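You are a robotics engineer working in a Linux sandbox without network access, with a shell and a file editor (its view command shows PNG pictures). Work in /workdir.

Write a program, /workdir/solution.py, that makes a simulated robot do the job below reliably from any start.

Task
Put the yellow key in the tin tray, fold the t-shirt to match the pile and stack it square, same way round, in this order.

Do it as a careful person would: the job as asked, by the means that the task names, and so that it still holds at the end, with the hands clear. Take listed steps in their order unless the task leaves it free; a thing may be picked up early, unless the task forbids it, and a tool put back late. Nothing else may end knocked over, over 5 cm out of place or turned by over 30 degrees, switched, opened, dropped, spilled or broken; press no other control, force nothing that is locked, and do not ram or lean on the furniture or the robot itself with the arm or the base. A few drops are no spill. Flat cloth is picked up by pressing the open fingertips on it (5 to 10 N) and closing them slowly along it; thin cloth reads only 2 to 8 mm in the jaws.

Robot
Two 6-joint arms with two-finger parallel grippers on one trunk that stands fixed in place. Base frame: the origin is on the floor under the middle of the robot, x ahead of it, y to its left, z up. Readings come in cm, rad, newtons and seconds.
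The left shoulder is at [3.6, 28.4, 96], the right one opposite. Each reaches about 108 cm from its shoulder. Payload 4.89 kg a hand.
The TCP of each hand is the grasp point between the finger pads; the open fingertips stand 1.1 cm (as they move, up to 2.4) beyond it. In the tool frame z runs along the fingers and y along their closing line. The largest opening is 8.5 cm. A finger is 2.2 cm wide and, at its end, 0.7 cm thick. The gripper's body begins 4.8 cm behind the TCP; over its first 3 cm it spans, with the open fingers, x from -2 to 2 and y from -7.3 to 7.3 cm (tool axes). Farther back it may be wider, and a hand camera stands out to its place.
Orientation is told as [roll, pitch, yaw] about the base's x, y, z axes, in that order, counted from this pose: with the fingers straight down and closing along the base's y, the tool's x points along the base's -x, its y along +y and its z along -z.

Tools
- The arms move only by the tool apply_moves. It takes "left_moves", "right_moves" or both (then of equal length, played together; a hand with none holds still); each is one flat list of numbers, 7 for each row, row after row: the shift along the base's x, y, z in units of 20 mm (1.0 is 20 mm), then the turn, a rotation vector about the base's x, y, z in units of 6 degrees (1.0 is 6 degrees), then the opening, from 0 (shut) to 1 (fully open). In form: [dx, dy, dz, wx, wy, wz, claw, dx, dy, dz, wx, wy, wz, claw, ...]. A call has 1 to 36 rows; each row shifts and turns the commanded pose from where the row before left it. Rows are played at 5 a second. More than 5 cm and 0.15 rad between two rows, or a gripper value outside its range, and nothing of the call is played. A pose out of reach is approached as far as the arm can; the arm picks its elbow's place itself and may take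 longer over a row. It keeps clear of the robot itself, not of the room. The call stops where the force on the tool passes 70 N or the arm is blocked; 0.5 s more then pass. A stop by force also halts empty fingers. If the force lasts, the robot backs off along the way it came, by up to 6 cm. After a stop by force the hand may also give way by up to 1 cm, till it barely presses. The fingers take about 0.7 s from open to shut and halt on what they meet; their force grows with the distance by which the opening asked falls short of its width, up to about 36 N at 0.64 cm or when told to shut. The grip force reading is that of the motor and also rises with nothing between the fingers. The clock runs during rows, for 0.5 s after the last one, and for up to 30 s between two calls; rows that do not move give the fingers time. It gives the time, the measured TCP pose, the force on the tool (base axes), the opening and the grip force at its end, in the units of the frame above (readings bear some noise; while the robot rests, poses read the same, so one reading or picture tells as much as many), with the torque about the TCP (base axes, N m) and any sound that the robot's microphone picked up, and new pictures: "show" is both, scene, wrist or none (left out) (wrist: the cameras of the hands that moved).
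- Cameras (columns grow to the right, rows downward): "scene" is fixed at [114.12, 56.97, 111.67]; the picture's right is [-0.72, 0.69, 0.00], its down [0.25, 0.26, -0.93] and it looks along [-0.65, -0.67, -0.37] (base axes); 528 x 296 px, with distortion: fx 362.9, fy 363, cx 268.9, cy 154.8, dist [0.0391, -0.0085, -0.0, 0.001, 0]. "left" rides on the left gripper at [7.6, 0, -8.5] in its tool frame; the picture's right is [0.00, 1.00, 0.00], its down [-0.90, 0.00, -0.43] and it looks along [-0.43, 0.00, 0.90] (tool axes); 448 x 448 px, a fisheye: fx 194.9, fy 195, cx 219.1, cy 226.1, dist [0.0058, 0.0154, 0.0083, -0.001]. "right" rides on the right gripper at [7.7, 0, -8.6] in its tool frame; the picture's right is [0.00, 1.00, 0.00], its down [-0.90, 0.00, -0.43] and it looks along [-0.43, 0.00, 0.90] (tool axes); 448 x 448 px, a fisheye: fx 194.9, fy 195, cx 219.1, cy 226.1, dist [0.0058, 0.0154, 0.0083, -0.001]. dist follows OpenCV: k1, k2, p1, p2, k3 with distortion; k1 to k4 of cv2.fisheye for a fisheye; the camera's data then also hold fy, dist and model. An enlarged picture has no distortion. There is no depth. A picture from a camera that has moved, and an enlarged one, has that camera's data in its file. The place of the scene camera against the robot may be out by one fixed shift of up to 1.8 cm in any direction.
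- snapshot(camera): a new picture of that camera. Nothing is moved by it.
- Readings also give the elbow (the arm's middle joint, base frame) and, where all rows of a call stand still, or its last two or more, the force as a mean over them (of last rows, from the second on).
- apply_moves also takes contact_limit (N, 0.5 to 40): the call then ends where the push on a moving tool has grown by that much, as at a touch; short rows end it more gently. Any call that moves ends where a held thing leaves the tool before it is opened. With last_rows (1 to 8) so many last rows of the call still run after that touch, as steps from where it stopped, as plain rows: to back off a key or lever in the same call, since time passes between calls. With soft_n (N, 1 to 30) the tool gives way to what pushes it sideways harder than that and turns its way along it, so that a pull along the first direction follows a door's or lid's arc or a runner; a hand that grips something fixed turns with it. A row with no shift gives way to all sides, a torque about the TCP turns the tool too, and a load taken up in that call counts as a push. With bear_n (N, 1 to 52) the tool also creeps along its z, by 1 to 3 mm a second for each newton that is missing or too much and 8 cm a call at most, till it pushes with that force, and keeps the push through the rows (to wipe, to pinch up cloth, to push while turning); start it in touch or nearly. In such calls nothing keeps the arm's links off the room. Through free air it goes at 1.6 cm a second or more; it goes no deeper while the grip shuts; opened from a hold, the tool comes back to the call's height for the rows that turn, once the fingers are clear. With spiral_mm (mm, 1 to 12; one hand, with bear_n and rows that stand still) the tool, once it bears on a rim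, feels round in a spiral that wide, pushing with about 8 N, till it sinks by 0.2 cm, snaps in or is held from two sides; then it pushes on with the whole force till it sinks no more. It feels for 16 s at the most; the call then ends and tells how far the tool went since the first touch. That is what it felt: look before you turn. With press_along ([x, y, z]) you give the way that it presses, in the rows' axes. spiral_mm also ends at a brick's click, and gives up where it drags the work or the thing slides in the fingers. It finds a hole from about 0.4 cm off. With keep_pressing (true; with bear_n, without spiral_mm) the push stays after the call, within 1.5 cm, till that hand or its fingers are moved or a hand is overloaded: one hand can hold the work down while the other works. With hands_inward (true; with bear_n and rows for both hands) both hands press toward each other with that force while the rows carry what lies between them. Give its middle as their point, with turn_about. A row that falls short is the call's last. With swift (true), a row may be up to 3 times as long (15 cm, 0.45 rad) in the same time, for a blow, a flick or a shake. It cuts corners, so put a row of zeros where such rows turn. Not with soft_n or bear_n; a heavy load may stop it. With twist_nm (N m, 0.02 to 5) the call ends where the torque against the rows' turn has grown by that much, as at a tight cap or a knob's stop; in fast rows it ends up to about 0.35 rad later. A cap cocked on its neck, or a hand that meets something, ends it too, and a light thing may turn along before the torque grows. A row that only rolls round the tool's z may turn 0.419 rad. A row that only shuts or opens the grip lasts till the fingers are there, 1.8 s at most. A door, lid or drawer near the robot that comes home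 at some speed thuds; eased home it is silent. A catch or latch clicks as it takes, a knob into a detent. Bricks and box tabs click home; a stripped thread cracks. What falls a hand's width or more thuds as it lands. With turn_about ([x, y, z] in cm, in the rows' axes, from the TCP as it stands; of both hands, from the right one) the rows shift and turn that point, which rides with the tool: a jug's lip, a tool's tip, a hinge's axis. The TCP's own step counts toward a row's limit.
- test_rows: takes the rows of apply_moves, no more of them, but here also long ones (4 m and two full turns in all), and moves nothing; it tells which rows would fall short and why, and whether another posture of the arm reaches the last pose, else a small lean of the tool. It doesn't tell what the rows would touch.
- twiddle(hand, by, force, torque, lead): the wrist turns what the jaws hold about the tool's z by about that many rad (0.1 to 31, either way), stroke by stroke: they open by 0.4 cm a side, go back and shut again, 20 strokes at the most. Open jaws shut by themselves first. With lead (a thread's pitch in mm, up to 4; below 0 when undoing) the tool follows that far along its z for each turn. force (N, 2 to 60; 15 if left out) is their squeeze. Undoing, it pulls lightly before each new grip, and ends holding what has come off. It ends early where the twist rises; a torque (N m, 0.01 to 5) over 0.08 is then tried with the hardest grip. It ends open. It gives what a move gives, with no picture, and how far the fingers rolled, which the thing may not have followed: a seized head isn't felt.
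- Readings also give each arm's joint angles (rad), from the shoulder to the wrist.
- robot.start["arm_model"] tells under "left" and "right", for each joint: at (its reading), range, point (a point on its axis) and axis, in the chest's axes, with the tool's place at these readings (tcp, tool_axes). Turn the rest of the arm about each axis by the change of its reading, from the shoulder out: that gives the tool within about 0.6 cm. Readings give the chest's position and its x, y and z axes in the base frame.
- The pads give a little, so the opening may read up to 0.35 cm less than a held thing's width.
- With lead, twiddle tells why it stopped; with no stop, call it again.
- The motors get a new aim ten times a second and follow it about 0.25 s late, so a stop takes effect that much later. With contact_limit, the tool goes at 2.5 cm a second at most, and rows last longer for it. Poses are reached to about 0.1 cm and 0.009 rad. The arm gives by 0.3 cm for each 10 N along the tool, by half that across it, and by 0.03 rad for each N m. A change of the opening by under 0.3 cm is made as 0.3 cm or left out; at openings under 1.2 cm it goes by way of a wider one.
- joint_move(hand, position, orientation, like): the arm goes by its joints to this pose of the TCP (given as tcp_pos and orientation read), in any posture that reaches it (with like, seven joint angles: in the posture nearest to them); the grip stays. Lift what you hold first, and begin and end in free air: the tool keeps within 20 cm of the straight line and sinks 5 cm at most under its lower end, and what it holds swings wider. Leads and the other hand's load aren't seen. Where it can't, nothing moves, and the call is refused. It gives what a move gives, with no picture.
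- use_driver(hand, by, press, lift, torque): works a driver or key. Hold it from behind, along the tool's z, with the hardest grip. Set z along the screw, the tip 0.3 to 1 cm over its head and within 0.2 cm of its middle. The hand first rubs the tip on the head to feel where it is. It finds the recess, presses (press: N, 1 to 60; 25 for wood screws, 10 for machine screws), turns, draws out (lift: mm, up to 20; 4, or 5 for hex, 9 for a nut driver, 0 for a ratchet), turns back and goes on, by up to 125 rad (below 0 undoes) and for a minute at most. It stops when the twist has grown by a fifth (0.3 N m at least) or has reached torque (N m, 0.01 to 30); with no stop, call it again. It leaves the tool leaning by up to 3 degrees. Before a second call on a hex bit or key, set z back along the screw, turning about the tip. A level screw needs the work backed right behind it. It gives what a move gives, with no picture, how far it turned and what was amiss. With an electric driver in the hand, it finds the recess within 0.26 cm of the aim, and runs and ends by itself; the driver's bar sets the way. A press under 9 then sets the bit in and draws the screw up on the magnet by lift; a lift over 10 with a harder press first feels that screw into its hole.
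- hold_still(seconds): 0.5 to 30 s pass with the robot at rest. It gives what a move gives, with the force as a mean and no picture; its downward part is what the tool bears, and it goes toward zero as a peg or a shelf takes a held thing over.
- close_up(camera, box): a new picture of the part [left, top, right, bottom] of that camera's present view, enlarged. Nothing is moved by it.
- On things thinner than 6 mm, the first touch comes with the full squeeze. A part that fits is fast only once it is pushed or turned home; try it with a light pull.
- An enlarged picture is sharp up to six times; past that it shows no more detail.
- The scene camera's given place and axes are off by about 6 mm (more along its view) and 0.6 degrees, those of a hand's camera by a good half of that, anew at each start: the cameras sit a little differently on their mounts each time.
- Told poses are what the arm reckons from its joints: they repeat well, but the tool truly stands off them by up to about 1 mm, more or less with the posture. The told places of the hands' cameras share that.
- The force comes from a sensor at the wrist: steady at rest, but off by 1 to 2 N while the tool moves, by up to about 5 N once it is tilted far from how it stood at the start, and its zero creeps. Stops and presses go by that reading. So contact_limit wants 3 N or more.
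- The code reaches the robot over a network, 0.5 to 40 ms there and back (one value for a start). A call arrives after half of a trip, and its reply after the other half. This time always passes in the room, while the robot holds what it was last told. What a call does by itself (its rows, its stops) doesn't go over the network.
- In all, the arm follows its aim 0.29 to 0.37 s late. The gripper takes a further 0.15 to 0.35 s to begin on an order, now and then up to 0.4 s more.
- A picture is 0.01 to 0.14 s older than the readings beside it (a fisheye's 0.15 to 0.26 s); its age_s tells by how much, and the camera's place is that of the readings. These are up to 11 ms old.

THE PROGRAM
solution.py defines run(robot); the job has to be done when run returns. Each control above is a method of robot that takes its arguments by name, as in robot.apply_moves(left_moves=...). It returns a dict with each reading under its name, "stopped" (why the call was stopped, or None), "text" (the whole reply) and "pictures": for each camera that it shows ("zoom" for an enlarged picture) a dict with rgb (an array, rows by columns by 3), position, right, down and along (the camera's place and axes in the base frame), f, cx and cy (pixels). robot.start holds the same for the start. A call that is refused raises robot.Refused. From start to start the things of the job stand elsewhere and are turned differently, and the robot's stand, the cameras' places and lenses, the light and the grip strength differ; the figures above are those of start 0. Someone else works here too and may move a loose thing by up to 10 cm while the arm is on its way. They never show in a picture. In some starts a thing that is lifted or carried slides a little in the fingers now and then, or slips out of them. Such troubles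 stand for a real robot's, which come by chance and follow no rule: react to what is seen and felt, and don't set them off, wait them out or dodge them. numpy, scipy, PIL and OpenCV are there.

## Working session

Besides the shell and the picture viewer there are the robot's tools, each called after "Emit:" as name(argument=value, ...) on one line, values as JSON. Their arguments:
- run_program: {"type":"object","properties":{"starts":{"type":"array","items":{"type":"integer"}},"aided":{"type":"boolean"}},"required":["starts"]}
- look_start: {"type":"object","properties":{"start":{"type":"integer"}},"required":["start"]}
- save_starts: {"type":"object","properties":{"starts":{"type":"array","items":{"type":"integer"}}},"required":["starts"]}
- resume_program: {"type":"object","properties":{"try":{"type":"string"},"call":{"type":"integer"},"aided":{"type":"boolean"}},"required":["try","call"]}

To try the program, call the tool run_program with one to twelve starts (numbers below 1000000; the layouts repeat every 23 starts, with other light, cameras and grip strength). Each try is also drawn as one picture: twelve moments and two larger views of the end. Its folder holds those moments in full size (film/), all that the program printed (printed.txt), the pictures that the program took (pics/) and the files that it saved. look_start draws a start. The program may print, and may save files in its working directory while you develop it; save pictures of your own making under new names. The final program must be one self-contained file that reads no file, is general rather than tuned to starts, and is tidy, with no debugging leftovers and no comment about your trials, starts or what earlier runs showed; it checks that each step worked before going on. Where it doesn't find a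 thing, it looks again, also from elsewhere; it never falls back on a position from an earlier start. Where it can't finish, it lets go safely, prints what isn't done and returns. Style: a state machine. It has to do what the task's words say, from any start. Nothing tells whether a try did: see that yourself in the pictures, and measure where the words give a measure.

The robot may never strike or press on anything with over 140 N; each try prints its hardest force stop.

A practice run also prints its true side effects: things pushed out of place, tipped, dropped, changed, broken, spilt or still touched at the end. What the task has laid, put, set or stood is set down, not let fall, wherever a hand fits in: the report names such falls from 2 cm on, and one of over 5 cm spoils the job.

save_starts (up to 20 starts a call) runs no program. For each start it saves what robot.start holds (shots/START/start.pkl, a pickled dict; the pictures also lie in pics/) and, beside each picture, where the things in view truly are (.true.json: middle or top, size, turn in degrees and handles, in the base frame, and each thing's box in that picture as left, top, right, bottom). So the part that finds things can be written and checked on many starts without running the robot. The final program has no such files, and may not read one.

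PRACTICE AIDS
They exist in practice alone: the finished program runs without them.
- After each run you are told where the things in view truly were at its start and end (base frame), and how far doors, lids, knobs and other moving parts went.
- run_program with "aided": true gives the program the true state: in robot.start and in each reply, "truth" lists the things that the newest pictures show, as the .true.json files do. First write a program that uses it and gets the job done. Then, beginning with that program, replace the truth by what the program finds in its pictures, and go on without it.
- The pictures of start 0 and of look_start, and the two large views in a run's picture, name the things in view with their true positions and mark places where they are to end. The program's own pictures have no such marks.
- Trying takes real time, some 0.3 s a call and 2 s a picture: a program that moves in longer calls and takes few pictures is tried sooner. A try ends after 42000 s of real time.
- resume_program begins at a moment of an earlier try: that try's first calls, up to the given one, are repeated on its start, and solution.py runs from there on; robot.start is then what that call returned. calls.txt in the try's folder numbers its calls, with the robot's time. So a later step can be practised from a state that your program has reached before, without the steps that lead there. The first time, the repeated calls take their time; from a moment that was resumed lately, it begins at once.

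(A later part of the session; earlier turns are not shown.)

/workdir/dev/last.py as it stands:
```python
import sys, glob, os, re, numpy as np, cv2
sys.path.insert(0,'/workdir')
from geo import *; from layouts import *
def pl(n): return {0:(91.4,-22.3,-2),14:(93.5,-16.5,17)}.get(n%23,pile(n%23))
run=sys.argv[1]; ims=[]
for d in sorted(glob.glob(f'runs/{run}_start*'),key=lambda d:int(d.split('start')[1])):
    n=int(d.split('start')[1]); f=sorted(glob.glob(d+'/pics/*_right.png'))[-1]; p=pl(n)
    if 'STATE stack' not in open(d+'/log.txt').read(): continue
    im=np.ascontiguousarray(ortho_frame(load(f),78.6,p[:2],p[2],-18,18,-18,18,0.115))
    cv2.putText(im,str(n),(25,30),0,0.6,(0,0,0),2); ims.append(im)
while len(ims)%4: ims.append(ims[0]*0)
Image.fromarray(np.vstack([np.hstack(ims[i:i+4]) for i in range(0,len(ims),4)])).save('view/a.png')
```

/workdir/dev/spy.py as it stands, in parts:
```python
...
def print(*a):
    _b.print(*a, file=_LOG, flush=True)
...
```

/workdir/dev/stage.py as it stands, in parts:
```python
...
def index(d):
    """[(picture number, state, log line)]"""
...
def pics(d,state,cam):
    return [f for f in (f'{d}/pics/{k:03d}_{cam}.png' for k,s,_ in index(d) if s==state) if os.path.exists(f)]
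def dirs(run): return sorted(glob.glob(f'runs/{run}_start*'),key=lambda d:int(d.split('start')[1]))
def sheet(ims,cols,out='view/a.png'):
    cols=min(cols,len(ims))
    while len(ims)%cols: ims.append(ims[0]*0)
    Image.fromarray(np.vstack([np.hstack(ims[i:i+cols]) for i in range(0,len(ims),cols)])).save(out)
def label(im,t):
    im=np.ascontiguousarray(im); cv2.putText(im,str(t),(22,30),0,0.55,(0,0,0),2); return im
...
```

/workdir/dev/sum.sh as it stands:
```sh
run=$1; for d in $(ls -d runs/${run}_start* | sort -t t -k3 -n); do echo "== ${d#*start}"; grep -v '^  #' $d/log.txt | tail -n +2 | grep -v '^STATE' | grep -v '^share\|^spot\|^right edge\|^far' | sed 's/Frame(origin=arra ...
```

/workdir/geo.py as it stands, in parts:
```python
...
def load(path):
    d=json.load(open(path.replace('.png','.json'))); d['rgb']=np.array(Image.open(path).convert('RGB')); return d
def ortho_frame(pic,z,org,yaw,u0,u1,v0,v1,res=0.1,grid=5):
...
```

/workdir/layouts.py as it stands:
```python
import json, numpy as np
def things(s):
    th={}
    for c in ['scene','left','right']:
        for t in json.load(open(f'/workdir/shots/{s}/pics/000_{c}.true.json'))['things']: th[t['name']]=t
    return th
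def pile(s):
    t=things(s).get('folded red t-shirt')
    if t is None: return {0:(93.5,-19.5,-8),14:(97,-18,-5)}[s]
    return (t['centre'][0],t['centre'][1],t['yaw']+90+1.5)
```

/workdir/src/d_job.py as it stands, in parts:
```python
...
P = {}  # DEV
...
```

Emit:
run_program(starts=[0,1,2,3,5,6,13,14,17,18,20,21])

```text
start 0: the program ran to its end; ended at 123 s after 56 calls; force stops 0; side effects: none; picture: runs/023_start0/film.png
truly, at the start (base frame, cm): yellow key middle [67.5, -15.9, 74.9], turned 66.0 degrees; key tray top [65.0, -27.0, 74.4], turned -90.0 degrees; red t-shirt middle [88.1, 22.0, 74.2], its own corners (two of the hem, then the upper outer ends) [[63.5, 2.0, 74.2], [60.9, 38.3, 74.3], [98.8, 50.3, 74.3], [102.8, -4.4, 74.3]], the middle of its top edge [110.4, 23.7, 74.2], 100% lying open; tin tray middle [65.0, -27.0, 75.1], turned -90.0 degrees
truly, at the end (base frame, cm): yellow key middle [64.8, -27.2, 75.3], turned -2.0 degrees; key tray top [65.0, -27.0, 74.4], turned -90.0 degrees; red t-shirt middle [88.0, -23.4, 79.6], its own corners (two of the hem, then the upper outer ends) [[87.3, -30.0, 79.5], [86.8, -18.7, 78.2], [93.6, -18.0, 78.3], [94.1, -27.0, 78.6]], the middle of its top edge [102.9, -22.6, 78.3], 29% lying open; folded red t-shirt middle [91.4, -22.3, 77.1], turned -92.0 degrees; folded red t-shirt middle [91.1, -23.4, 75.0], turned -95.0 degrees; tin tray middle [65.0, -27.0, 75.1], turned -90.0 degrees

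start 1: the program ran to its end; ended at 120 s after 56 calls; force stops 0; side effects: none; picture: runs/023_start1/film.png
truly, at the start (base frame, cm): yellow key middle [58.7, -4.5, 74.9], turned 12.0 degrees; key tray top [60.0, -22.0, 74.4], turned -90.0 degrees; red t-shirt middle [86.5, 21.0, 74.2], its own corners (two of the hem, then the upper outer ends) [[60.3, 3.1, 74.2], [60.8, 39.6, 74.3], [99.6, 48.2, 74.3], [98.8, -6.7, 74.3]], the middle of its top edge [108.9, 20.7, 74.2], 100% lying open; tin tray middle [60.0, -22.0, 75.1], turned -90.0 degrees; folded red t-shirt middle [84.7, -17.7, 77.1], turned -80.0 degrees; folded red t-shirt middle [85.0, -17.9, 75.0], turned -83.0 degrees
truly, at the end (base frame, cm): yellow key middle [60.0, -22.2, 75.3], turned -2.0 degrees; key tray top [60.0, -22.0, 74.4], turned -90.0 degrees; red t-shirt middle [84.7, -17.9, 79.6], its own corners (two of the hem, then the upper outer ends) [[94.7, -14.4, 79.8], [94.6, -20.0, 78.3], [87.5, -13.3, 78.2], [89.7, -21.9, 79.5]], the middle of its top edge [97.0, -15.4, 78.5], 27% lying open; folded red t-shirt middle [84.7, -17.7, 77.1], turned -80.0 degrees; folded red t-shirt middle [85.0, -17.9, 75.0], turned -83.0 degrees; tin tray middle [60.0, -22.0, 75.1], turned -90.0 degrees

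start 2: the program ran to its end; ended at 119 s after 56 calls; force stops 0; side effects: none; picture: runs/023_start2/film.png
truly, at the start (base frame, cm): yellow key middle [55.8, 2.7, 74.9], turned 175.0 degrees; key tray top [55.0, -17.0, 74.4], turned -90.0 degrees; red t-shirt middle [79.2, 31.9, 74.2], its own corners (two of the hem, then the upper outer ends) [[51.4, 16.6, 74.2], [55.4, 52.8, 74.3], [94.8, 57.8, 74.3], [88.8, 3.2, 74.3]], the middle of its top edge [101.5, 29.5, 74.2], 100% lying open; tin tray middle [55.0, -17.0, 75.1], turned -90.0 degrees; folded red t-shirt middle [81.7, -15.3, 77.1], turned -101.0 degrees; folded red t-shirt middle [81.3, -16.7, 75.0], turned -104.0 degrees
truly, at the end (base frame, cm): yellow key middle [55.0, -17.5, 75.3], turned -177.0 degrees; key tray top [55.0, -17.0, 74.4], turned -90.0 degrees; red t-shirt middle [78.0, -15.1, 79.4], its own corners (two of the hem, then the upper outer ends) [[74.6, -19.2, 79.1], [79.3, -9.9, 79.0], [83.5, -7.9, 78.2], [86.3, -19.0, 78.7]], the middle of its top edge [92.5, -19.0, 78.3], 28% lying open; folded red t-shirt middle [81.7, -15.3, 77.1], turned -101.0 degrees; folded red t-shirt middle [81.3, -16.7, 75.0], turned -104.0 degrees; tin tray middle [55.0, -17.0, 75.1], turned -90.0 degrees

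start 3: the program ran to its end; ended at 89 s after 45 calls; force stops 0; side effects: none; picture: runs/023_start3/film.png
truly, at the start (base frame, cm): yellow key middle [59.6, 4.9, 74.9], turned 97.0 degrees; key tray top [57.4, -8.5, 74.4], turned 11.0 degrees; red t-shirt middle [80.3, 40.1, 74.2], its own corners (two of the hem, then the upper outer ends) [[53.4, 23.2, 74.2], [55.3, 59.7, 74.3], [94.4, 66.9, 74.3], [91.6, 12.1, 74.3]], the middle of its top edge [102.7, 39.0, 74.2], 100% lying open; tin tray middle [57.4, -8.5, 75.1], turned 11.0 degrees; folded red t-shirt middle [83.1, -6.4, 77.1], turned -100.0 degrees; folded red t-shirt middle [82.7, -7.8, 75.0], turned -103.0 degrees
truly, at the end (base frame, cm): yellow key middle [57.8, -8.5, 75.3], turned 100.0 degrees; key tray top [57.4, -8.5, 74.4], turned 11.0 degrees; red t-shirt middle [62.3, 39.4, 74.7], its own corners (two of the hem, then the upper outer ends) [[56.4, 32.4, 77.3], [52.7, 47.5, 76.2], [73.2, 35.1, 76.2], [72.7, 43.2, 75.4]], the middle of its top edge [82.1, 40.3, 74.2], 41% lying open; tin tray middle [57.4, -8.5, 75.1], turned 11.0 degrees

start 5: the program ran to its end; ended at 121 s after 56 calls; force stops 0; side effects: none; picture: runs/023_start5/film.png
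truly, at the start (base frame, cm): yellow key middle [62.5, 2.3, 74.9], turned 111.0 degrees; key tray top [65.0, -12.0, 74.4], turned -90.0 degrees; red t-shirt middle [88.0, 38.8, 74.2], its own corners (two of the hem, then the upper outer ends) [[59.0, 25.9, 74.2], [66.0, 61.7, 74.3], [105.7, 63.3, 74.3], [95.2, 9.4, 74.3]], the middle of its top edge [110.0, 34.5, 74.2], 100% lying open; tin tray middle [65.0, -12.0, 75.1], turned -90.0 degrees; folded red t-shirt middle [90.2, -9.7, 77.1], turned -103.0 degrees; folded red t-shirt middle [89.8, -10.8, 75.0], turned -106.0 degrees
truly, at the end (base frame, cm): yellow key middle [64.9, -12.0, 75.3], turned 176.0 degrees; key tray top [65.0, -12.0, 74.4], turned -90.0 degrees; red t-shirt middle [87.7, -9.5, 79.9], its own corners (two of the hem, then the upper outer ends) [[88.7, -11.3, 81.2], [91.8, -9.2, 78.3], [90.6, -14.6, 79.6], [93.1, -13.3, 78.7]], the middle of its top edge [100.7, -13.1, 78.3], 28% lying open; folded red t-shirt middle [90.2, -9.7, 77.1], turned -103.0 degrees; folded red t-shirt middle [89.8, -10.8, 75.0], turned -106.0 degrees; tin tray middle [65.0, -12.0, 75.1], turned -90.0 degrees

start 6: the program ran to its end; ended at 119 s after 56 calls; force stops 0; side effects: none; picture: runs/023_start6/film.png
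truly, at the start (base frame, cm): yellow key middle [62.8, -4.1, 74.9], turned -139.0 degrees; key tray top [60.0, -17.0, 74.4], turned -90.0 degrees; red t-shirt middle [81.3, 33.8, 74.2], its own corners (two of the hem, then the upper outer ends) [[53.5, 18.4, 74.2], [57.4, 54.7, 74.3], [96.8, 59.7, 74.3], [91.0, 5.1, 74.3]], the middle of its top edge [103.6, 31.4, 74.2], 100% lying open; tin tray middle [60.0, -17.0, 75.1], turned -90.0 degrees; folded red t-shirt middle [87.3, -18.0, 77.1], turned -92.0 degrees
truly, at the end (base frame, cm): yellow key middle [59.5, -17.1, 75.3], turned 180.0 degrees; key tray top [60.0, -17.0, 74.4], turned -90.0 degrees; red t-shirt middle [86.9, -17.6, 79.5], its own corners (two of the hem, then the upper outer ends) [[100.0, -12.1, 78.4], [99.0, -25.9, 78.6], [87.2, -12.4, 78.2], [90.2, -21.8, 79.8]], the middle of its top edge [98.1, -20.8, 80.0], 27% lying open; folded red t-shirt middle [87.3, -18.0, 77.1], turned -92.0 degrees; folded red t-shirt middle [87.0, -19.1, 75.0], turned -95.0 degrees; tin tray middle [60.0, -17.0, 75.1], turned -90.0 degrees

start 13: the program ran to its end; ended at 122 s after 56 calls; force stops 0; side effects: none; picture: runs/023_start13/film.png
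truly, at the start (base frame, cm): yellow key middle [74.3, -2.8, 74.9], turned -87.0 degrees; key tray top [70.0, -27.0, 74.4], turned -90.0 degrees; red t-shirt middle [93.1, 25.1, 74.2], its own corners (two of the hem, then the upper outer ends) [[63.5, 13.7, 74.2], [72.3, 49.0, 74.3], [112.0, 48.6, 74.3], [98.7, -4.6, 74.3]], the middle of its top edge [114.8, 19.6, 74.2], 100% lying open; tin tray middle [70.0, -27.0, 75.1], turned -90.0 degrees; folded red t-shirt middle [92.1, -30.3, 77.1], turned -98.0 degrees; folded red t-shirt middle [91.7, -31.8, 75.0], turned -101.0 degrees
truly, at the end (base frame, cm): yellow key middle [69.8, -27.1, 75.3], turned 3.0 degrees; key tray top [70.0, -27.0, 74.4], turned -90.0 degrees; red t-shirt middle [90.4, -30.3, 79.2], its own corners (two of the hem, then the upper outer ends) [[104.4, -22.9, 78.6], [101.7, -40.2, 78.4], [90.8, -27.3, 78.2], [93.2, -35.2, 79.5]], the middle of its top edge [101.3, -33.3, 78.9], 30% lying open; folded red t-shirt middle [92.1, -30.3, 77.1], turned -98.0 degrees; folded red t-shirt middle [91.7, -31.8, 75.0], turned -101.0 degrees; tin tray middle [70.0, -27.0, 75.1], turned -90.0 degrees

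start 14: the program ran to its end; ended at 142 s after 66 calls; force stops 0; side effects: none; picture: runs/023_start14/film.png
truly, at the start (base frame, cm): yellow key middle [67.3, -0.2, 74.9], turned 131.0 degrees; key tray top [70.0, -17.0, 74.4], turned -90.0 degrees; red t-shirt middle [93.3, 34.6, 74.2], its own corners (two of the hem, then the upper outer ends) [[65.2, 19.8, 74.2], [69.9, 56.0, 74.3], [109.4, 60.2, 74.3], [102.4, 5.7, 74.3]], the middle of its top edge [115.5, 31.7, 74.2], 100% lying open; tin tray middle [70.0, -17.0, 75.1], turned -90.0 degrees
truly, at the end (base frame, cm): yellow key middle [70.0, -17.2, 75.3], turned -179.0 degrees; key tray top [70.0, -17.0, 74.4], turned -90.0 degrees; red t-shirt middle [93.6, -17.4, 79.3], its own corners (two of the hem, then the upper outer ends) [[103.8, -7.6, 78.1], [102.7, -18.7, 78.3], [91.6, -14.9, 78.2], [98.2, -18.8, 79.3]], the middle of its top edge [105.2, -14.4, 78.9], 29% lying open; folded red t-shirt middle [93.5, -16.5, 77.1], turned -73.0 degrees; folded red t-shirt middle [93.7, -16.7, 75.0], turned -76.0 degrees; tin tray middle [70.0, -17.0, 75.1], turned -90.0 degrees

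start 17: the program ran to its end; ended at 120 s after 56 calls; force stops 0; side effects: none; picture: runs/023_start17/film.png
truly, at the start (base frame, cm): yellow key middle [67.9, -19.0, 74.9], turned 48.0 degrees; key tray top [60.0, -32.0, 74.4], turned -90.0 degrees; red t-shirt middle [83.6, 19.0, 74.2], its own corners (two of the hem, then the upper outer ends) [[56.3, 2.8, 74.2], [59.1, 39.1, 74.3], [98.3, 45.4, 74.3], [94.2, -9.3, 74.3]], the middle of its top edge [105.9, 17.3, 74.2], 100% lying open; tin tray middle [60.0, -32.0, 75.1], turned -90.0 degrees; folded red t-shirt middle [93.7, -27.3, 77.1], turned -84.0 degrees; folded red t-shirt middle [94.0, -27.7, 75.0], turned -87.0 degrees
truly, at the end (base frame, cm): yellow key middle [60.2, -31.6, 75.3], turned 0.0 degrees; key tray top [60.0, -32.0, 74.4], turned -90.0 degrees; red t-shirt middle [92.7, -27.2, 79.4], its own corners (two of the hem, then the upper outer ends) [[101.7, -16.1, 79.2], [103.8, -32.8, 78.3], [94.4, -24.0, 78.2], [97.1, -30.7, 79.9]], the middle of its top edge [105.1, -26.6, 79.1], 30% lying open; folded red t-shirt middle [93.7, -27.2, 77.1], turned -84.0 degrees; folded red t-shirt middle [94.0, -27.7, 75.0], turned -87.0 degrees

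start 18: the program ran to its end; ended at 117 s after 56 calls; force stops 0; side effects: none; picture: runs/023_start18/film.png
truly, at the start (base frame, cm): yellow key middle [60.3, -18.5, 74.9], turned 97.0 degrees; key tray top [59.6, -29.1, 74.4], turned -141.0 degrees; red t-shirt middle [79.0, 18.0, 74.2], its own corners (two of the hem, then the upper outer ends) [[54.3, -1.8, 74.2], [51.9, 34.6, 74.3], [89.9, 46.2, 74.3], [93.4, -8.5, 74.3]], the middle of its top edge [101.4, 19.5, 74.2], 100% lying open; tin tray middle [59.6, -29.1, 75.1], turned -141.0 degrees; folded red t-shirt middle [90.1, -29.8, 77.1], turned -91.0 degrees; folded red t-shirt middle [89.8, -30.8, 75.0], turned -94.0 degrees
truly, at the end (base frame, cm): yellow key middle [59.7, -28.8, 75.3], turned 128.0 degrees; key tray top [59.6, -29.1, 74.4], turned -141.0 degrees; red t-shirt middle [88.1, -30.6, 79.2], its own corners (two of the hem, then the upper outer ends) [[100.3, -23.6, 78.6], [98.1, -37.7, 78.3], [89.8, -27.7, 78.2], [92.0, -34.4, 79.7]], the middle of its top edge [100.5, -32.3, 78.7], 30% lying open; folded red t-shirt middle [90.1, -29.8, 77.1], turned -91.0 degrees; folded red t-shirt middle [89.8, -30.8, 75.0], turned -94.0 degrees; switch carton middle [67.0, 77.0, 74.9], turned -96.0 degrees; tin tray middle [59.6, -29.1, 75.1], turned -141.0 degrees

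start 20: the program ran to its end; ended at 119 s after 56 calls; force stops 0; side effects: none; picture: runs/023_start20/film.png
truly, at the start (base frame, cm): yellow key middle [60.3, -4.4, 74.9], turned 10.0 degrees; key tray top [65.0, -27.0, 74.4], turned -90.0 degrees; red t-shirt middle [86.3, 26.0, 74.2], its own corners (two of the hem, then the upper outer ends) [[63.9, 3.5, 74.2], [57.5, 39.4, 74.3], [94.0, 55.3, 74.3], [103.6, 1.2, 74.3]], the middle of its top edge [108.3, 30.0, 74.2], 100% lying open; tin tray middle [65.0, -27.0, 75.1], turned -90.0 degrees; folded red t-shirt middle [88.0, -24.8, 77.1], turned -114.0 degrees; folded red t-shirt middle [87.5, -25.1, 75.0], turned -117.0 degrees
truly, at the end (base frame, cm): yellow key middle [65.0, -27.3, 75.3], turned -1.0 degrees; key tray top [65.0, -27.0, 74.4], turned -90.0 degrees; red t-shirt middle [88.1, -24.5, 79.4], its own corners (two of the hem, then the upper outer ends) [[101.7, -22.3, 79.2], [96.5, -31.6, 78.3], [93.2, -20.7, 78.2], [90.1, -28.2, 79.3]], the middle of its top edge [98.6, -30.4, 78.9], 28% lying open; folded red t-shirt middle [88.0, -24.8, 77.1], turned -114.0 degrees; folded red t-shirt middle [87.5, -25.1, 75.0], turned -117.0 degrees; tin tray middle [65.0, -27.0, 75.1], turned -90.0 degrees

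start 21: the program ran to its end; ended at 116 s after 56 calls; force stops 0; side effects: none; picture: runs/023_start21/film.png
truly, at the start (base frame, cm): yellow key middle [67.2, -3.7, 74.9], turned -78.0 degrees; key tray top [60.0, -27.0, 74.4], turned -90.0 degrees; red t-shirt middle [76.6, 23.6, 74.2], its own corners (two of the hem, then the upper outer ends) [[50.7, 5.3, 74.2], [50.6, 41.7, 74.3], [89.2, 51.1, 74.3], [89.4, -3.8, 74.3]], the middle of its top edge [99.0, 23.7, 74.2], 100% lying open; tin tray middle [60.0, -27.0, 75.1], turned -90.0 degrees; folded red t-shirt middle [90.8, -22.3, 77.1], turned -80.0 degrees; folded red t-shirt middle [91.0, -22.5, 75.0], turned -83.0 degrees
truly, at the end (base frame, cm): yellow key middle [59.5, -26.3, 75.3], turned -5.0 degrees; key tray top [60.0, -27.0, 74.4], turned -90.0 degrees; red t-shirt middle [90.4, -22.0, 79.4], its own corners (two of the hem, then the upper outer ends) [[100.3, -11.2, 78.7], [102.1, -25.2, 78.3], [92.8, -27.5, 79.1], [95.5, -24.6, 80.3]], the middle of its top edge [102.4, -20.6, 78.9], 29% lying open; folded red t-shirt middle [90.8, -22.3, 77.1], turned -80.0 degrees; folded red t-shirt middle [91.0, -22.5, 75.0], turned -83.0 degrees; tin tray middle [60.0, -27.0, 75.1], turned -90.0 degrees
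```

```bash
cd /workdir; sh dev/sum.sh 023 700; python3 dev/last.py 023
```

```text
== 0
edges [-11.4 -11.3 -11.1 -10.6 -10.7 -10.7] [7. 7.3 7.9 8.4 8.7 8.9];packet ([71.0,19.7,74.0]),yaw=(8.7)) [23.6 20.2];held [[-7.9,-7.7,0.9],[8.2,-7.0,0.4]] R 10.0 start -11.0 height 25.0 end 9.3;offset -0.6 outline [[-14.0,11.2],[-10.2,10.0]];

== 1
edges [-9.8 -9.9 -9.9 -9.8 -9.8 -9.8] [ 8.6 9.1 9.7 10. 10.6 10.8];packet ([65.1,22.3 ,74.1 ]),yaw=(-0.0)) [24.8 20.6];held [[-8.4,-7.8,0.6],[7.8,-7.1,0.6]] R 9.3 start -11.0 height 25.0 end 8.9;offset 0.0 outline [[-10.8,11.8],[-10.2,9.6]];

== 2
edges [-10.2 -10.6 -10.8 -10.7 -11.3 -11.6] [ 9.6 9.8 9.7 9.9 9.9 10. ];packet ([65.1,30.4,74.0 ]),yaw=(0.4)) [25.2 21.8];held [[-8.7,-8.6,0.7],[7.6,-7.8,0.4]] R 11.3 start -11.0 height 25.0 end 9.9;offset -0.8 outline [[-14.2,11.0],[-9.0,10.4]];

== 3
edges [-10.3 -10.5 -10.7 -10.5 -10.8 -11.1] [ 9.7 9.7 9.7 10.1 10.3 10.3];fold_hem: a hand did not get where it was sent;TROUBLE Trouble('a hand did not get where it was sent');see_strip: the shirt is not where it was;TROUBLE Trouble('the shirt is not where it was');see_strip: the shirt is not where it was;TROUBLE Trouble('the shirt is not where it was');see_strip: the shirt is not where it was;TROUBLE Trouble('the shirt is not where it was');see_strip: the cloth is not where it should be;TROUBLE Trouble('the cloth is not where it should be');see_strip: the cloth is not where it should be;TROUBLE Trouble('the cloth is not where it should be');Not done: fold the t-shirt,stack it square on the

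== 5
edges [ -8.7 -8.9 -9.1 -9.4 -9.9 -10.2] [11.7 11.5 11.3 11.2 11.5 11.4];packet ([71.4,37.5,74.1 ]),yaw=(0.2)) [24.1 21.6];held [[-8.0,-8.5,0.7],[7.2,-7.8,1.0]] R 9.9 start -11.0 height 25.0 end 9.2;offset 0.6 outline [[-13.0,10.6],[-9.4,10.8]];

== 6
edges [-13.3 -12.7 -12.3 -11.7 -11.8 -11.8] [6.9 7.5 7.9 8.5 9. 9.1];packet ([66.3,32.4,74.1 ]),yaw=(-1.5)) [24.2 21.4];held [[-8.1,-8.5,0.6],[8.4,-7.3,0.8]] R 10.2 start -11.0 height 25.0 end 9.3;offset -0.1 outline [[-10.6,12.0],[-10.0,10.4]];

== 13
edges [-10. -9.9 -9.9 -9.8 -10. -10.2] [11.6 11.3 11.3 11.2 11.4 11.6];packet ([76.5,23.9 ,74.0 ]),yaw=(0.8)) [24. 22.6];held [[-8.1,-9.2,0.8],[7.7,-7.8,0.9]] R 9.6 start -9.0 height 27.0 end 9.1;offset -0.5 outline [[-11.4,10.6],[-10.8,11.0]];

== 14
edges [-10.1 -10.1 -10. -10.2 -10.5 -10.8] [10.7 10.7 10.6 10.6 10.7 10.6];packet ([76.5,34.9,74.0]),yaw=(5.7)) [24.4 21.8];stack: the cloth is not in the fingers;TROUBLE Trouble('the cloth is not in the fingers');packet ([76.4,34.8,74.0]),yaw=(6.8)) [24.8 21.2];held [[-8.5,-7.5,0.8],[6.5,-7.4,1.1]] R 10.4 start -10.0 height 26.0 end 9.4;offset -0.3 outline [[-12.8,10.2],[-11.2,10.4]];

== 17
edges [-10.2 -10.2 -10.3 -10.5 -10.8 -11.1] [ 9.8 10. 9.9 10.3 10.4 10.5];packet ([65.0 ,18.7,74.1]),yaw=(-0.2)) [24.4 21.4];held [[-8.3,-8.3,0.7],[8.1,-7.6,0.8]] R 9.9 start -6.7 height 27.5 end 9.2;offset -0.4 outline [[-11.6,11.8],[-10.8,11.4]];

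== 18
edges [-10.8 -10.8 -10.7 -10.7 -11.2 -11.2] [8.6 8.6 8.7 8.9 9.2 9.2];packet ([66.6,17.1 ,74.0 ]),yaw=(3.4)) [23.6 20.6];held [[-7.9,-7.8,0.7],[8.5,-7.3,0.7]] R 9.9 start -9.0 height 27.0 end 9.2;offset -1.1 outline [[-12.4,10.6],[-11.2,10.2]];

== 20
edges [-11.7 -11.6 -11.3 -11.2 -11.5 -11.8] [7.9 8. 8.3 8.8 9.1 9. ];packet ([69.6,20.6,74.0]),yaw=(11.3)) [25.2 21. ];held [[-8.6,-8.1,0.8],[7.6,-7.0,0.6]] R 11.5 start -11.0 height 25.0 end 10.0;offset -1.0 outline [[-10.6,12.2],[-9.6,10.6]];

== 21
edges [-10. -10. -10. -10. -10.3 -10.6] [ 9.9 10.4 10.6 10.8 10.9 11. ];packet ([65.8,23.6,74.1 ]),yaw=(1.0)) [24.4 21.8];held [[-8.2,-8.7,0.7],[8.0,-7.7,0.7]] R 10.4 start -11.0 height 25.0 end 9.4;offset 0.1 outline [[-10.8,11.8],[-10.0,11.0]];
```

View /workdir/view/a.png

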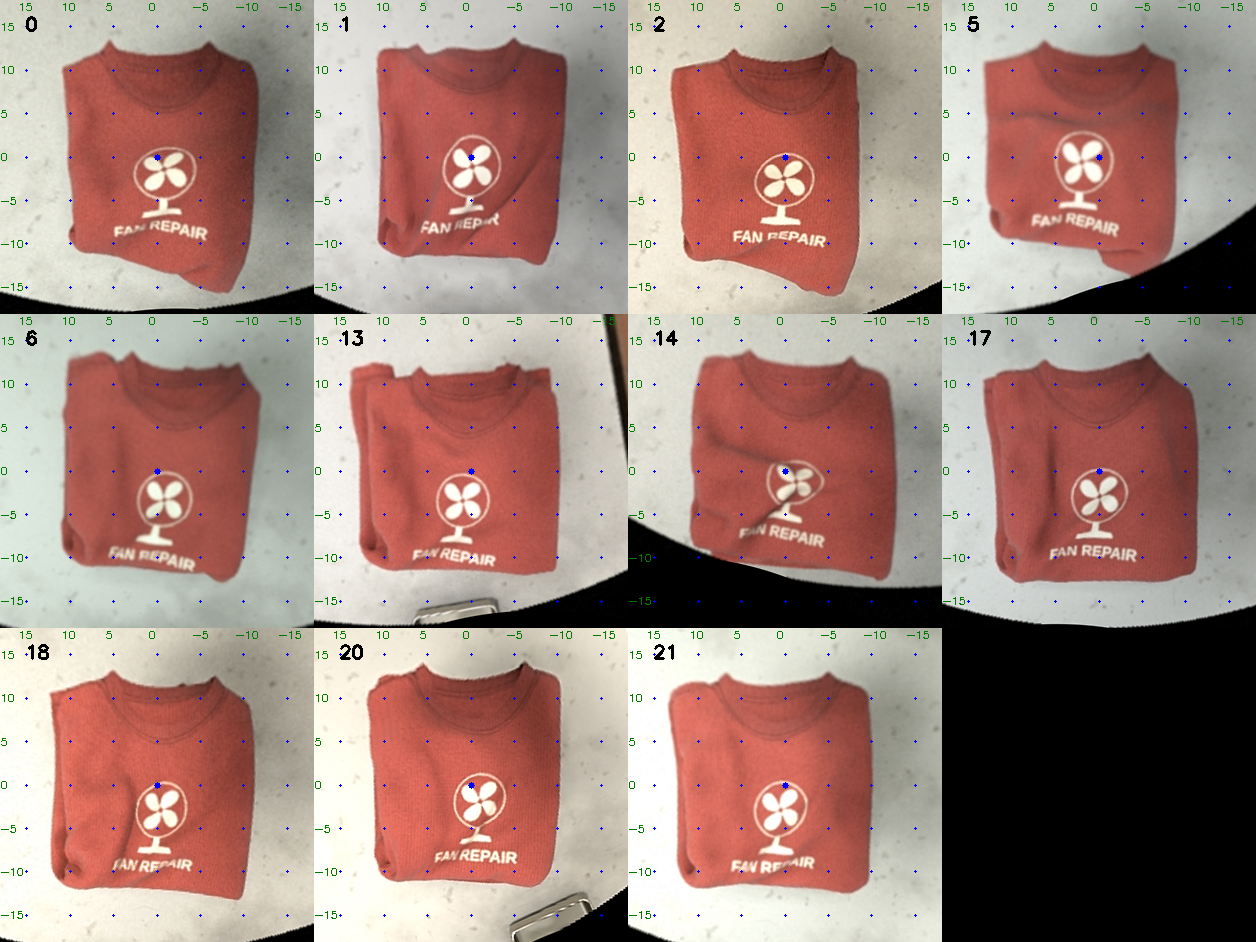

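```bash
cd /workdir; cat > dev/grip.py <<'E'
"""Per start: packet (rectified), right grip, right after lift, left after lift."""
import sys; sys.path.insert(0,'/workdir/dev')
from stage import *
run=sys.argv[1]; ims=[]
for n in sys.argv[2:]:
    d=f'runs/{run}_start{n}'; t=open(d+'/log.txt').read()
    m=re.findall(r'packet Frame\(origin=array\(\[([^\]]*)\]\), yaw=(?:np.float64\()?([-\d.e]+)',t)[-1]; o=eval('['+m[0]+']'); yaw=float(m[1])
    f=pics(d,'see_packet','left')[-1]
    ims.append(label(cv2.resize(np.ascontiguousarray(ortho_frame(load(f),75.2,o[:2],yaw,-16,16,-16,16,0.105)),(300,300)),n))
    R=pics(d,'stack','right')[-4:]; L=pics(d,'stack','left')[-4:]
    for f in (R[0],R[1],L[1]): ims.append(np.array(Image.open(f).convert('RGB').crop((90,70,370,350)).resize((300,300),Image.LANCZOS)))
    print(n,[re.findall(r'f=\[[^,]*,[^,]*, ([^\]]*)\] gap=([\d.]+)',l) for k,s,l in index(d) if s=='stack'][-4:])
sheet(ims,4)
E
python3 dev/grip.py 023 0 2 5 21; grep -A22 'STATE fold_hem' runs/023_start3/log.txt | cut -c1-330 | head -16
```

```text
0 [[('5.8', '0.59'), ('5.1', '0.53')], [('-0.8', '0.35'), ('1.2', '0.49')], [('-1.7', '0.32'), ('0.8', '0.49')], [('-0.5', '0.32'), ('2.5', '0.49')]]
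2 [[('7.3', '0.44'), ('6.4', '0.76')], [('-1.9', '0.28'), ('-0.7', '0.36')], [('-0.8', '0.28'), ('-0.2', '0.36')], [('-0.8', '0.24'), ('0.5', '0.36')]]
5 [[('6.4', '0.43'), ('3.1', '0.31')], [('-0.4', '0.41'), ('-1.8', '0.29')], [('-0.5', '0.41'), ('-0.5', '0.29')], [('-0.2', '0.41'), ('-0.6', '0.29')]]
21 [[('6.3', '0.7'), ('6.2', '0.82')], [('-1.3', '0.43'), ('-1.8', '0.7')], [('-2.4', '0.39'), ('-0.8', '0.7')], [('-1.4', '0.39'), ('1.5', '0.74')]]
STATE fold_hem 57.6
  #28 t=61.6 real=32 l [55.7, 47.5, 77.9] o=[0, 0, -92] f=[-0.4, 0.0, 0.9] gap=3.65 gf=0.1 | r [54.6, 32.1, 78.0] o=[0, 0, 88] f=[0.4, -0.2, -0.6] gap=3.6 gf=0.4   
  #29 t=62.9 real=92 l [55.7, 47.5, 77.1] o=[0, 0, -92] f=[-0.9, -0.4, 2.7] gap=3.65 gf=0.8 STOP stopped in row 4 (left hand): the force on the tool changed by as much as was asked; the c  
  #30 t=64.3 real=94 r [54.7, 32.0, 76.9] o=[0, 0, 88] f=[-0.2, -0.3, 1.9] gap=3.6 gf=0.2 STOP stopped in row 5 (right hand): the force on the tool changed by as much as was asked; the   
  #31 t=67.0 real=175 l [57.5, 47.4, 77.2] o=[0, 0, -92] f=[-2.7, 0.5, 4.8] gap=0.29 gf=12.4 | r [56.4, 32.0, 77.0] o=[0, 0, 88] f=[-2.3, -0.3, 5.1] gap=0.4 gf=7.0   PIC
  #32 t=69.6 real=111 l [39.4, 47.0, 81.3] o=[3, -10, -89] f=[-1.9, -0.3, 0.7] gap=0.29 gf=12.0 | r [38.8, 30.9, 81.2] o=[-14, -3, 89] f=[-1.6, 0.0, -0.6] gap=0.35 gf=5.7 STOP stopped in row 8 (left hand): the arm was blocked (arm near the other arm); the commanded  SHORT left hand out of reach, approached as far as the arm can:
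fold_hem: a hand did not get where it was sent
TROUBLE Trouble('a hand did not get where it was sent')
  #33 t=71.9 real=130 l [55.6, 47.1, 81.2] o=[3, -10, -89] f=[-0.7, 0.1, -0.2] gap=0.29 gf=12.3 | r [55.2, 30.9, 81.1] o=[-13, -3, 89] f=[-0.7, 0.1, -0.5] gap=0.35 gf=5.3   PIC
  #34 t=74.7 real=161 l [55.8, 47.0, 78.0] o=[3, -10, -89] f=[-0.4, 0.0, 1.6] gap=0.29 gf=12.1 | r [55.2, 30.9, 78.0] o=[-14, -3, 89] f=[0.3, -0.3, 1.6] gap=0.35 gf=5.6   PIC
  #35 t=76.2 real=78 l [55.8, 47.0, 78.0] o=[3, -10, -89] f=[-0.2, -0.2, 0.7] gap=3.39 gf=0.1 | r [55.2, 30.9, 78.0] o=[-13, -3, 89] f=[0.8, 0.2, 2.1] gap=3.36 gf=0.0   
  #36 t=77.6 real=57 l [53.7, 47.1, 90.0] o=[3, -10, -89] f=[0.1, -0.3, -0.4] gap=3.39 gf=0.1 | r [53.1, 30.9, 89.9] o=[-14, -3, 89] f=[0.6, 0.2, -1.0] gap=3.36 gf=0.0   
STATE see_strip 77.6
  #37 t=81.0 real=21 l [84.3, 44.2, 106.9] o=[0, -10, 0] f=[-1.0, 0.4, -0.7] gap=8.51 gf=0.1   PIC
share 0.06
see_strip: the shirt is not where it was
```

View /workdir/view/a.png

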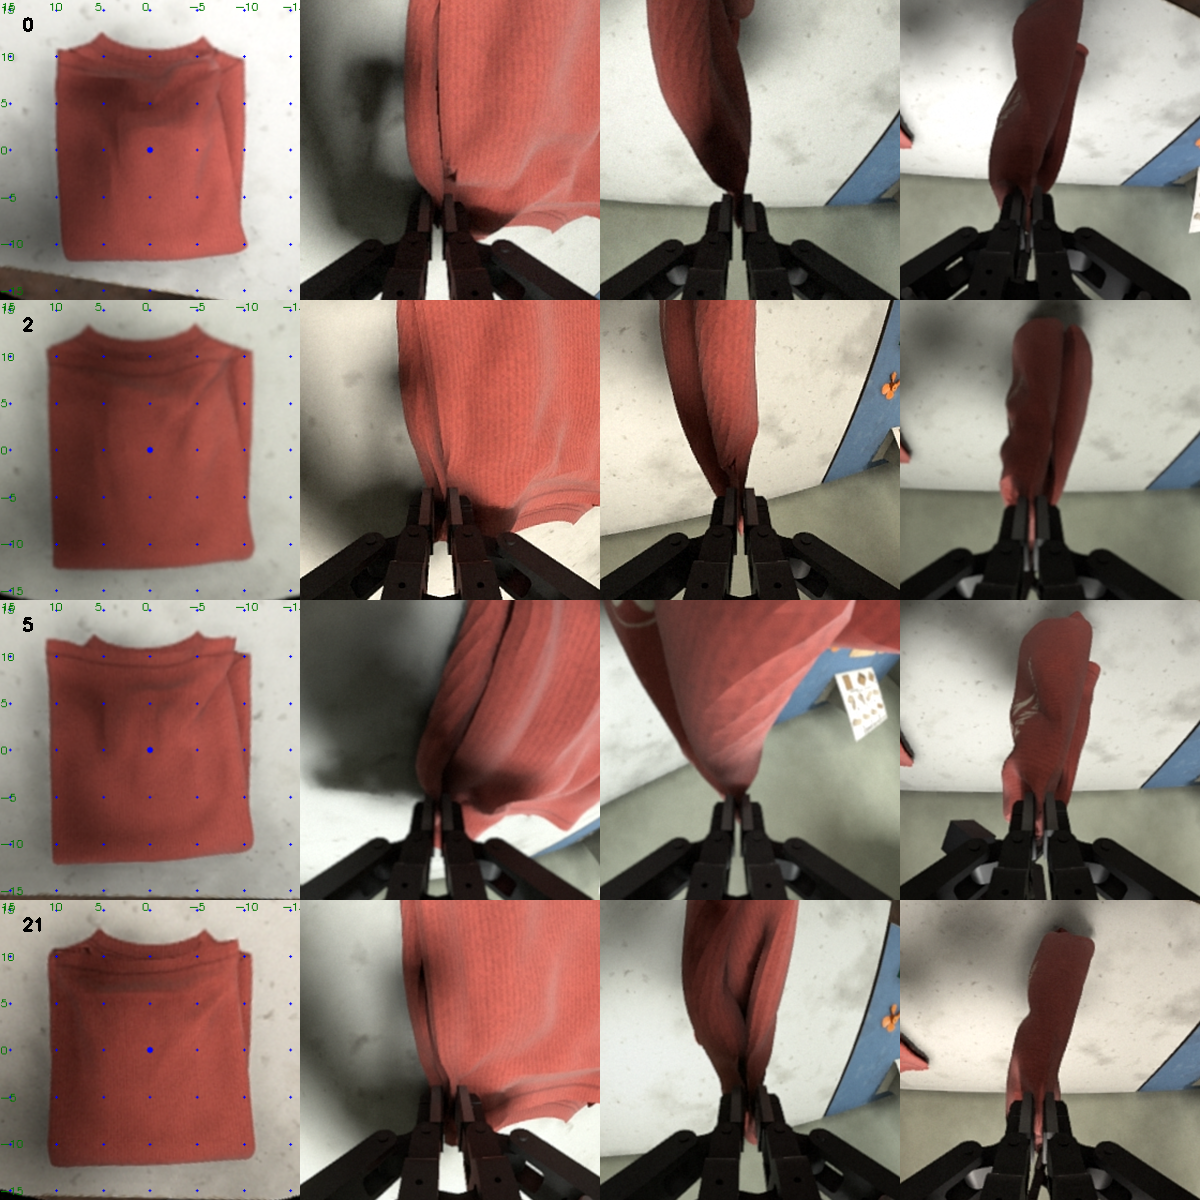

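```bash
cd /workdir; grep '#32' runs/023_start3/log.txt | cut -c180-700; sed -n '30,40p' runs/023_start3/calls.txt | cut -c1-200; python3 - <<'E'
import sys; sys.path.insert(0,'/workdir/dev')
from stage import *
for run in ('015','023'):
  for d in dirs(run):
    r=[re.findall(r'f=\[[^,]*,[^,]*, ([^\]]*)\] gap=([\d.]+)',l) for k,s,l in index(d) if s=='stack'][-4:]
    t=open(d+'/log.txt').read(); P=eval(t.split('\n')[0])
    if r: print(d[5:],{k:P[k] for k in ('depth','dh','give','press') if k in P},'L',r[0][0],r[1][0][1],'R',r[0][1],r[1][1][1])
E
python3 dev/mock2.py q 3 5 7 9 10 11 15 19 2 6 8
```

```text
pped in row 8 (left hand): the arm was blocked (arm near the other arm); the commanded  SHORT left hand out of reach, approached as far as the arm can: row 8 (row 8: the arm would meet the other arm; short by 2.5 cm and 0.035 rad) right hand out of reach, approached as far as the arm can: row 8 (row 8: the arm would meet the other arm; short by 2.5 cm  PIC
30 62.9 s apply_moves
31 64.3 s apply_moves
32 67.0 s apply_moves
33 67.2 s test_rows
34 67.4 s test_rows
35 67.6 s test_rows
36 69.6 s apply_moves
37 71.9 s apply_moves
38 74.7 s apply_moves
39 76.2 s apply_moves
40 77.6 s apply_moves
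015_start0 {'depth': 3.6, 'dh': 0.7, 'give': 0.0, 'press': 0.25} L ('4.0', '0.45') 0.38 R ('3.0', '0.49') 0.49
015_start1 {'depth': 2.8, 'dh': 0.7, 'give': 0.0, 'press': 0.25} L ('4.4', '0.49') 0.26 R ('2.9', '0.36') 0.36
015_start4 {'depth': 4.4, 'dh': 0.7, 'give': 1.5, 'press': 0.25} L ('1.5', '0.72') 0.72 R ('5.5', '0.77') 0.77
015_start8 {'depth': 3.6, 'dh': 0.7, 'give': 0.0, 'press': 0.25} L ('4.8', '0.64') 0.6 R ('3.0', '0.52') 0.52
015_start12 {'depth': 3.6, 'dh': 0.7, 'give': 0.0, 'press': 0.1} L ('2.9', '0.65') 0.59 R ('1.2', '0.76') 0.73
015_start13 {'depth': 4.4, 'dh': 0.7, 'give': 0.0, 'press': 0.25} L ('3.7', '0.64') 0.64 R ('5.1', '0.71') 0.71
015_start14 {'depth': 3.6, 'dh': 0.7, 'give': 0.0, 'press': 0.25} L ('3.3', '0.37') 0.37 R ('3.8', '0.43') 0.43
015_start16 {'depth': 3.6, 'dh': 0.7, 'give': 0.0, 'press': 0.25} L ('6.5', '0.44') 0.36 R ('2.6', '0.64') 0.64
015_start17 {'depth': 3.6, 'dh': 0.7, 'give': 1.0, 'press': 0.25} L ('4.2', '0.51') 0.43 R ('8.5', '0.65') 0.59
015_start18 {'depth': 3.6, 'dh': 0.5, 'give': 0.0, 'press': 0.25} L ('4.7', '0.69') 0.39 R ('4.3', '0.72') 0.69
015_start20 {'depth': 3.6, 'dh': 0.9, 'give': 0.0, 'press': 0.25} L ('3.2', '0.41') 0.37 R ('4.3', '0.41') 0.37
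015_start22 {'depth': 2.8, 'dh': 0.7, 'give': 0.8, 'press': 0.25} L ('3.1', '0.65') 0.46 R ('4.8', '0.8') 0.76
023_start0 {} L ('5.8', '0.59') 0.35 R ('5.1', '0.53') 0.49
023_start1 {} L ('7.0', '0.73') 0.63 R ('4.0', '0.36') 0.36
023_start2 {} L ('7.3', '0.44') 0.28 R ('6.4', '0.76') 0.36
023_start5 {} L ('6.4', '0.43') 0.41 R ('3.1', '0.31') 0.29
023_start6 {} L ('6.5', '0.57') 0.48 R ('6.6', '0.8') 0.48
023_start13 {} L ('6.2', '0.6') 0.53 R ('5.1', '0.81') 0.53
023_start14 {} L ('5.9', '0.65') 0.59 R ('5.5', '0.71') 0.43
023_start17 {} L ('5.5', '0.59') 0.51 R ('8.9', '0.73') 0.73
023_start18 {} L ('7.1', '0.63') 0.6 R ('4.8', '0.63') 0.27
023_start20 {} L ('4.7', '0.59') 0.33 R ('6.5', '0.63') 0.59
023_start21 {} L ('6.3', '0.7') 0.43 R ('6.2', '0.82') 0.7
3 t 97 {'reachl': (1.1, 28), 'cam': (4.3, 75), 'j6': (36.7, 55), 'x': (30.9, 55), 'reachr': (0.7, 78), 'apart': (1.7, 75)} ['[ 37.3 -26.    0. ] [ 0.  0. -3.]', '[37.3 26.   0. ] [ 0.  0. -3.]', 'start -11.0 height 25.0 end 9.5'] packet [67. 40.  0.]
5 t 101 {'reachl': (0.3, 22), 'cam': (3.0, 79), 'j6': (48.6, 49), 'x': (36.2, 58), 'reachr': (0.4, 56), 'apart': (1.8, 79)} ['[ 37.3 -26.    0. ] [ -0.  -4. -11.]', '[37.3 26.   0. ] [  0. -20.  -6.]', 'start -11.0 height 25.0 end 9.4'] packet [72. 38.  2.]
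7 t 99 {'reachl': (0.1, 35), 'cam': (7.6, 25), 'j6': (69.6, 49), 'x': (30.9, 57), 'reachr': (0.6, 71), 'apart': (1.6, 88)} ['[ 37.3 -26.    0. ] [ -0. -14.  -7.]', '[37.3 26.   0. ] [ 0.  0. -2.]', 'start -11.0 height 25.0 end 9.4'] packet [67. 28.  0.]
9 t 99 {'reachl': (0.6, 21), 'cam': (7.3, 77), 'j6': (58.4, 56), 'x': (30.9, 56), 'reachr': (0.6, 92), 'apart': (2.4, 77)} ['[ 37.3 -26.    0. ] [ 0. -4.  1.]', '[37.3 26.   0. ] [0. 0. 1.]', 'start -11.0 height 25.0 end 9.5'] packet [67. 33.  1.]
10 t 99 {'reachl': (0.2, 22), 'cam': (7.2, 26), 'j6': (76.6, 49), 'x': (36.0, 57), 'reachr': (0.6, 92), 'apart': (1.0, 88)} ['[ 37.3 -26.    0. ] [  0. -16.  -4.]', '[37.3 26.   0. ] [0. 0. 1.]', 'start -11.0 height 25.0 end 9.4'] packet [72. 25.  1.]
11 t 99 {'reachl': (0.5, 27), 'cam': (8.0, 25), 'j6': (68.3, 9), 'x': (30.9, 56), 'reachr': (0.5, 71), 'apart': (2.3, 77)} ['[ 37.3 -26.    0. ] [  0. -12.  -2.]', '[37.3 26.   0. ] [ 0.  0. -2.]', 'start -11.0 height 25.0 end 9.4'] packet [67. 28.  0.]
15 t 99 {'reachl': (-0.2, 21), 'cam': (8.7, 40), 'j6': (76.3, 48), 'x': (30.4, 56), 'reachr': (0.7, 79), 'apart': (2.2, 76)} ['[ 37.3 -26.    0. ] [-0. -4.  1.]', '[37.3 26.   0. ] [0. 0. 2.]', 'start -11.0 height 25.0 end 9.4'] packet [66. 25.  2.]
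19 t 99 {'reachl': (0.2, 20), 'cam': (8.4, 26), 'j6': (63.9, 48), 'x': (31.0, 56), 'reachr': (0.5, 92), 'apart': (0.7, 88)} ['[ 37.3 -26.    0. ] [  0. -10.  -8.]', '[37.3 26.   0. ] [ 0. -4. -8.]', 'start -11.0 height 25.0 end 9.4'] packet [67. 25.  2.]
2 t 98 {'reachl': (0.9, 56), 'cam': (8.4, 77), 'j6': (57.7, 48), 'x': (30.4, 56), 'reachr': (0.6, 91), 'apart': (2.2, 77)} ['[ 37.3 -26.    0. ] [ 0.  0. -6.]', '[37.3 26.   0. ] [ 0.  0. -6.]', 'start -11.0 height 25.0 end 9.5'] packet [66. 31.  1.]
6 t 99 {'reachl': (0.7, 30), 'cam': (7.3, 77), 'j6': (56.8, 48), 'x': (31.0, 56), 'reachr': (0.6, 92), 'apart': (0.8, 88)} ['[ 37.3 -26.    0. ] [ 0.  0. -6.]', '[37.3 26.   0. ] [ 0.  0. -6.]', 'start -11.0 height 25.0 end 9.4'] packet [67. 33.  1.]
8 t 100 {'reachl': (0.2, 35), 'cam': (5.2, 78), 'j6': (58.8, 57), 'x': (36.0, 57), 'reachr': (0.0, 55), 'apart': (1.8, 78)} ['[ 37.3 -26.    0. ] [  0. -20.  -4.]', '[37.3 26.   0. ] [  0. -16.   1.]', 'start -11.0 height 25.0 end 9.4'] packet [72. 34.  1.]
```

```bash
cd /workdir; ls runs/023_start3 runs/023_start3/film; ls runs/023_start3/pics | grep scene; for s in 2 5 6 14; do grep -A6 'STATE fold_hem' runs/023_start$s/log.txt | tail -2 | cut -c1-260; done
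```

```text
runs/023_start3:
calls.txt
film
film.png
log.txt
pics
printed.txt
solution.py

runs/023_start3/film:
00_0s.png
01_13s.png
02_18s.png
03_31s.png
04_37s.png
05_49s.png
06_53s.png
07_63s.png
08_70s.png
09_75s.png
10_81s.png
11_89s.png
000_scene.json
000_scene.png
022_scene.json
022_scene.png
023_scene.json
023_scene.png
030_scene.json
030_scene.png
031_scene.json
031_scene.png
040_scene.json
040_scene.png
044_scene.json
044_scene.png
045_scene.json
045_scene.png
046_scene.json
046_scene.png
  #32 t=76.2 real=250 l [53.4, 37.4, 94.1] o=[-1, 0, -89] f=[-0.2, -0.4, -0.4] gap=0.28 gf=5.9 | r [53.8, 21.7, 94.1] o=[1, 0, 91] f=[0.9, 0.5, -0.3] gap=0.28 gf=6.8   PIC
far 25.3 middle [1. 1.] neck 24.8 share 1.0
  #32 t=77.6 real=276 l [59.3, 44.8, 94.1] o=[-1, 0, -88] f=[-0.1, -0.3, 0.2] gap=0.41 gf=20.5 | r [59.9, 28.8, 94.0] o=[-3, 0, 92] f=[-0.8, 0.7, 0.0] gap=0.41 gf=4.7   PIC
far 24.6 middle [0.5 0.2] neck 23.9 share 1.0
  #32 t=74.3 real=254 l [54.7, 40.0, 94.2] o=[-1, 0, -89] f=[0.1, 0.2, 0.0] gap=0.32 gf=25.9 | r [55.0, 24.3, 94.1] o=[1, 0, 91] f=[0.0, 0.2, -0.1] gap=0.36 gf=26.0   PIC
far 24.6 middle [ 0.1 -0.1] neck 24.1 share 1.0
  #32 t=77.2 real=262 l [64.2, 41.5, 94.1] o=[-1, 0, -88] f=[0.1, 1.1, 0.1] gap=0.28 gf=22.7 | r [64.7, 25.3, 94.0] o=[-3, 0, 92] f=[-0.2, -0.2, 0.3] gap=0.31 gf=4.9   PIC
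far 25.4 middle [1.4 1.6] neck 24.8 share 1.0
```

```bash
cd /workdir; python3 -c "
from PIL import Image
a=Image.open('runs/023_start3/pics/044_scene.png').convert('RGB'); print(a.size)
b=Image.open('runs/023_start3/film/08_70s.png').convert('RGB'); print(b.size)
W=Image.new('RGB',(1056+b.size[0],max(592,b.size[1]))); W.paste(a.resize((1056,592),Image.LANCZOS),(0,0)); W.paste(b,(1056,0)); W.save('view/a.png')"; ls dev; python3 - <<'E'
import pickle
s=pickle.load(open('/workdir/shots/3/start.pkl','rb')); print(s['arm_model']); print(s['chest position'])
E
```

```text
(528, 296)
(640, 400)
e1.py
e2.py
e3.py
e4.py
e5.py
e6.py
env.py
exp.py
fitcol.py
grip.py
held.py
keyflip.py
last.py
lib.py
lib2.py
mock.py
mock2.py
plan1.py
reach.py
res.py
seq.py
sl.py
spy.py
stage.py
strip.py
sum.sh
t_see.py
t_see2.py
variants.py
x1.py
x2.py
x3.py
{'left': {'at': [-0.18954, 0.23876, 0.0, 1.63904, 1.87815, 1.5708, -0.18989], 'range': [[-2.96706, 2.96706], [-1.65806, 1.95477], [0.0, 0.0], [0.03491, 2.86234], [-1.15192, 4.76475], [-2.96706, 2.96706], [-3.05433, 3.05433]], 'point': [[6.0, 42.0, 0.0], [8.6, 28.45, 0.0], [8.6, 28.45, 0.0], [16.01, 43.21, 41.29], [52.7, 50.25, 29.44], [55.1, 37.77, 29.44], [64.92, 39.66, 19.44]], 'axis': [[0.0, 0.0, -1.0], [-0.1884, 0.9821, 0.0], [0.0, 0.0, 0.0], [-0.1884, 0.9821, 0.0], [0.1884, -0.9821, 0.0], [0.9821, 0.1884, 0.0003], [-0.0003, 0.0, 1.0]], 'slides': [False, False, False, False, False, False, False], 'tcp': [64.92, 39.66, 5.24], 'tool_axes': [[-1.0, 0.0004, -0.0003], [0.0004, 1.0, 0.0], [0.0003, 0.0, -1.0]]}, 'right': {'at': [0.3646, 0.2529, 0.0, 1.63136, 1.88496, 1.57062, 0.36495], 'range': [[-2.96706, 2.96706], [-1.65806, 1.95477], [0.0, 0.0], [0.03491, 2.86234], [-1.15192, 4.76475], [-2.96706, 2.96706], [-3.05433, 3.05433]], 'point': [[6.0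, -42.0, 0.0], [1.08, -29.11, 0.0], [1.08, -29.11, 0.0], [15.68, -37.55, 41.15], [50.52, -24.26, 29.06], [45.99, -12.39, 29.06], [55.34, -8.82, 19.07]], 'axis': [[0.0, 0.0, 1.0], [-0.3566, 0.9343, 0.0], [0.0, 0.0, 0.0], [-0.3566, 0.9343, 0.0], [0.3566, -0.9343, 0.0], [-0.9343, -0.3566, -0.0007], [0.0005, 0.0004, -1.0]], 'slides': [False, False, False, False, False, False, False], 'tcp': [55.35, -8.81, 4.86], 'tool_axes': [[-1.0, 0.0003, -0.0005], [0.0003, 1.0, 0.0004], [0.0005, 0.0004, -1.0]]}}
[0.01, 0.0, 96.01]
```

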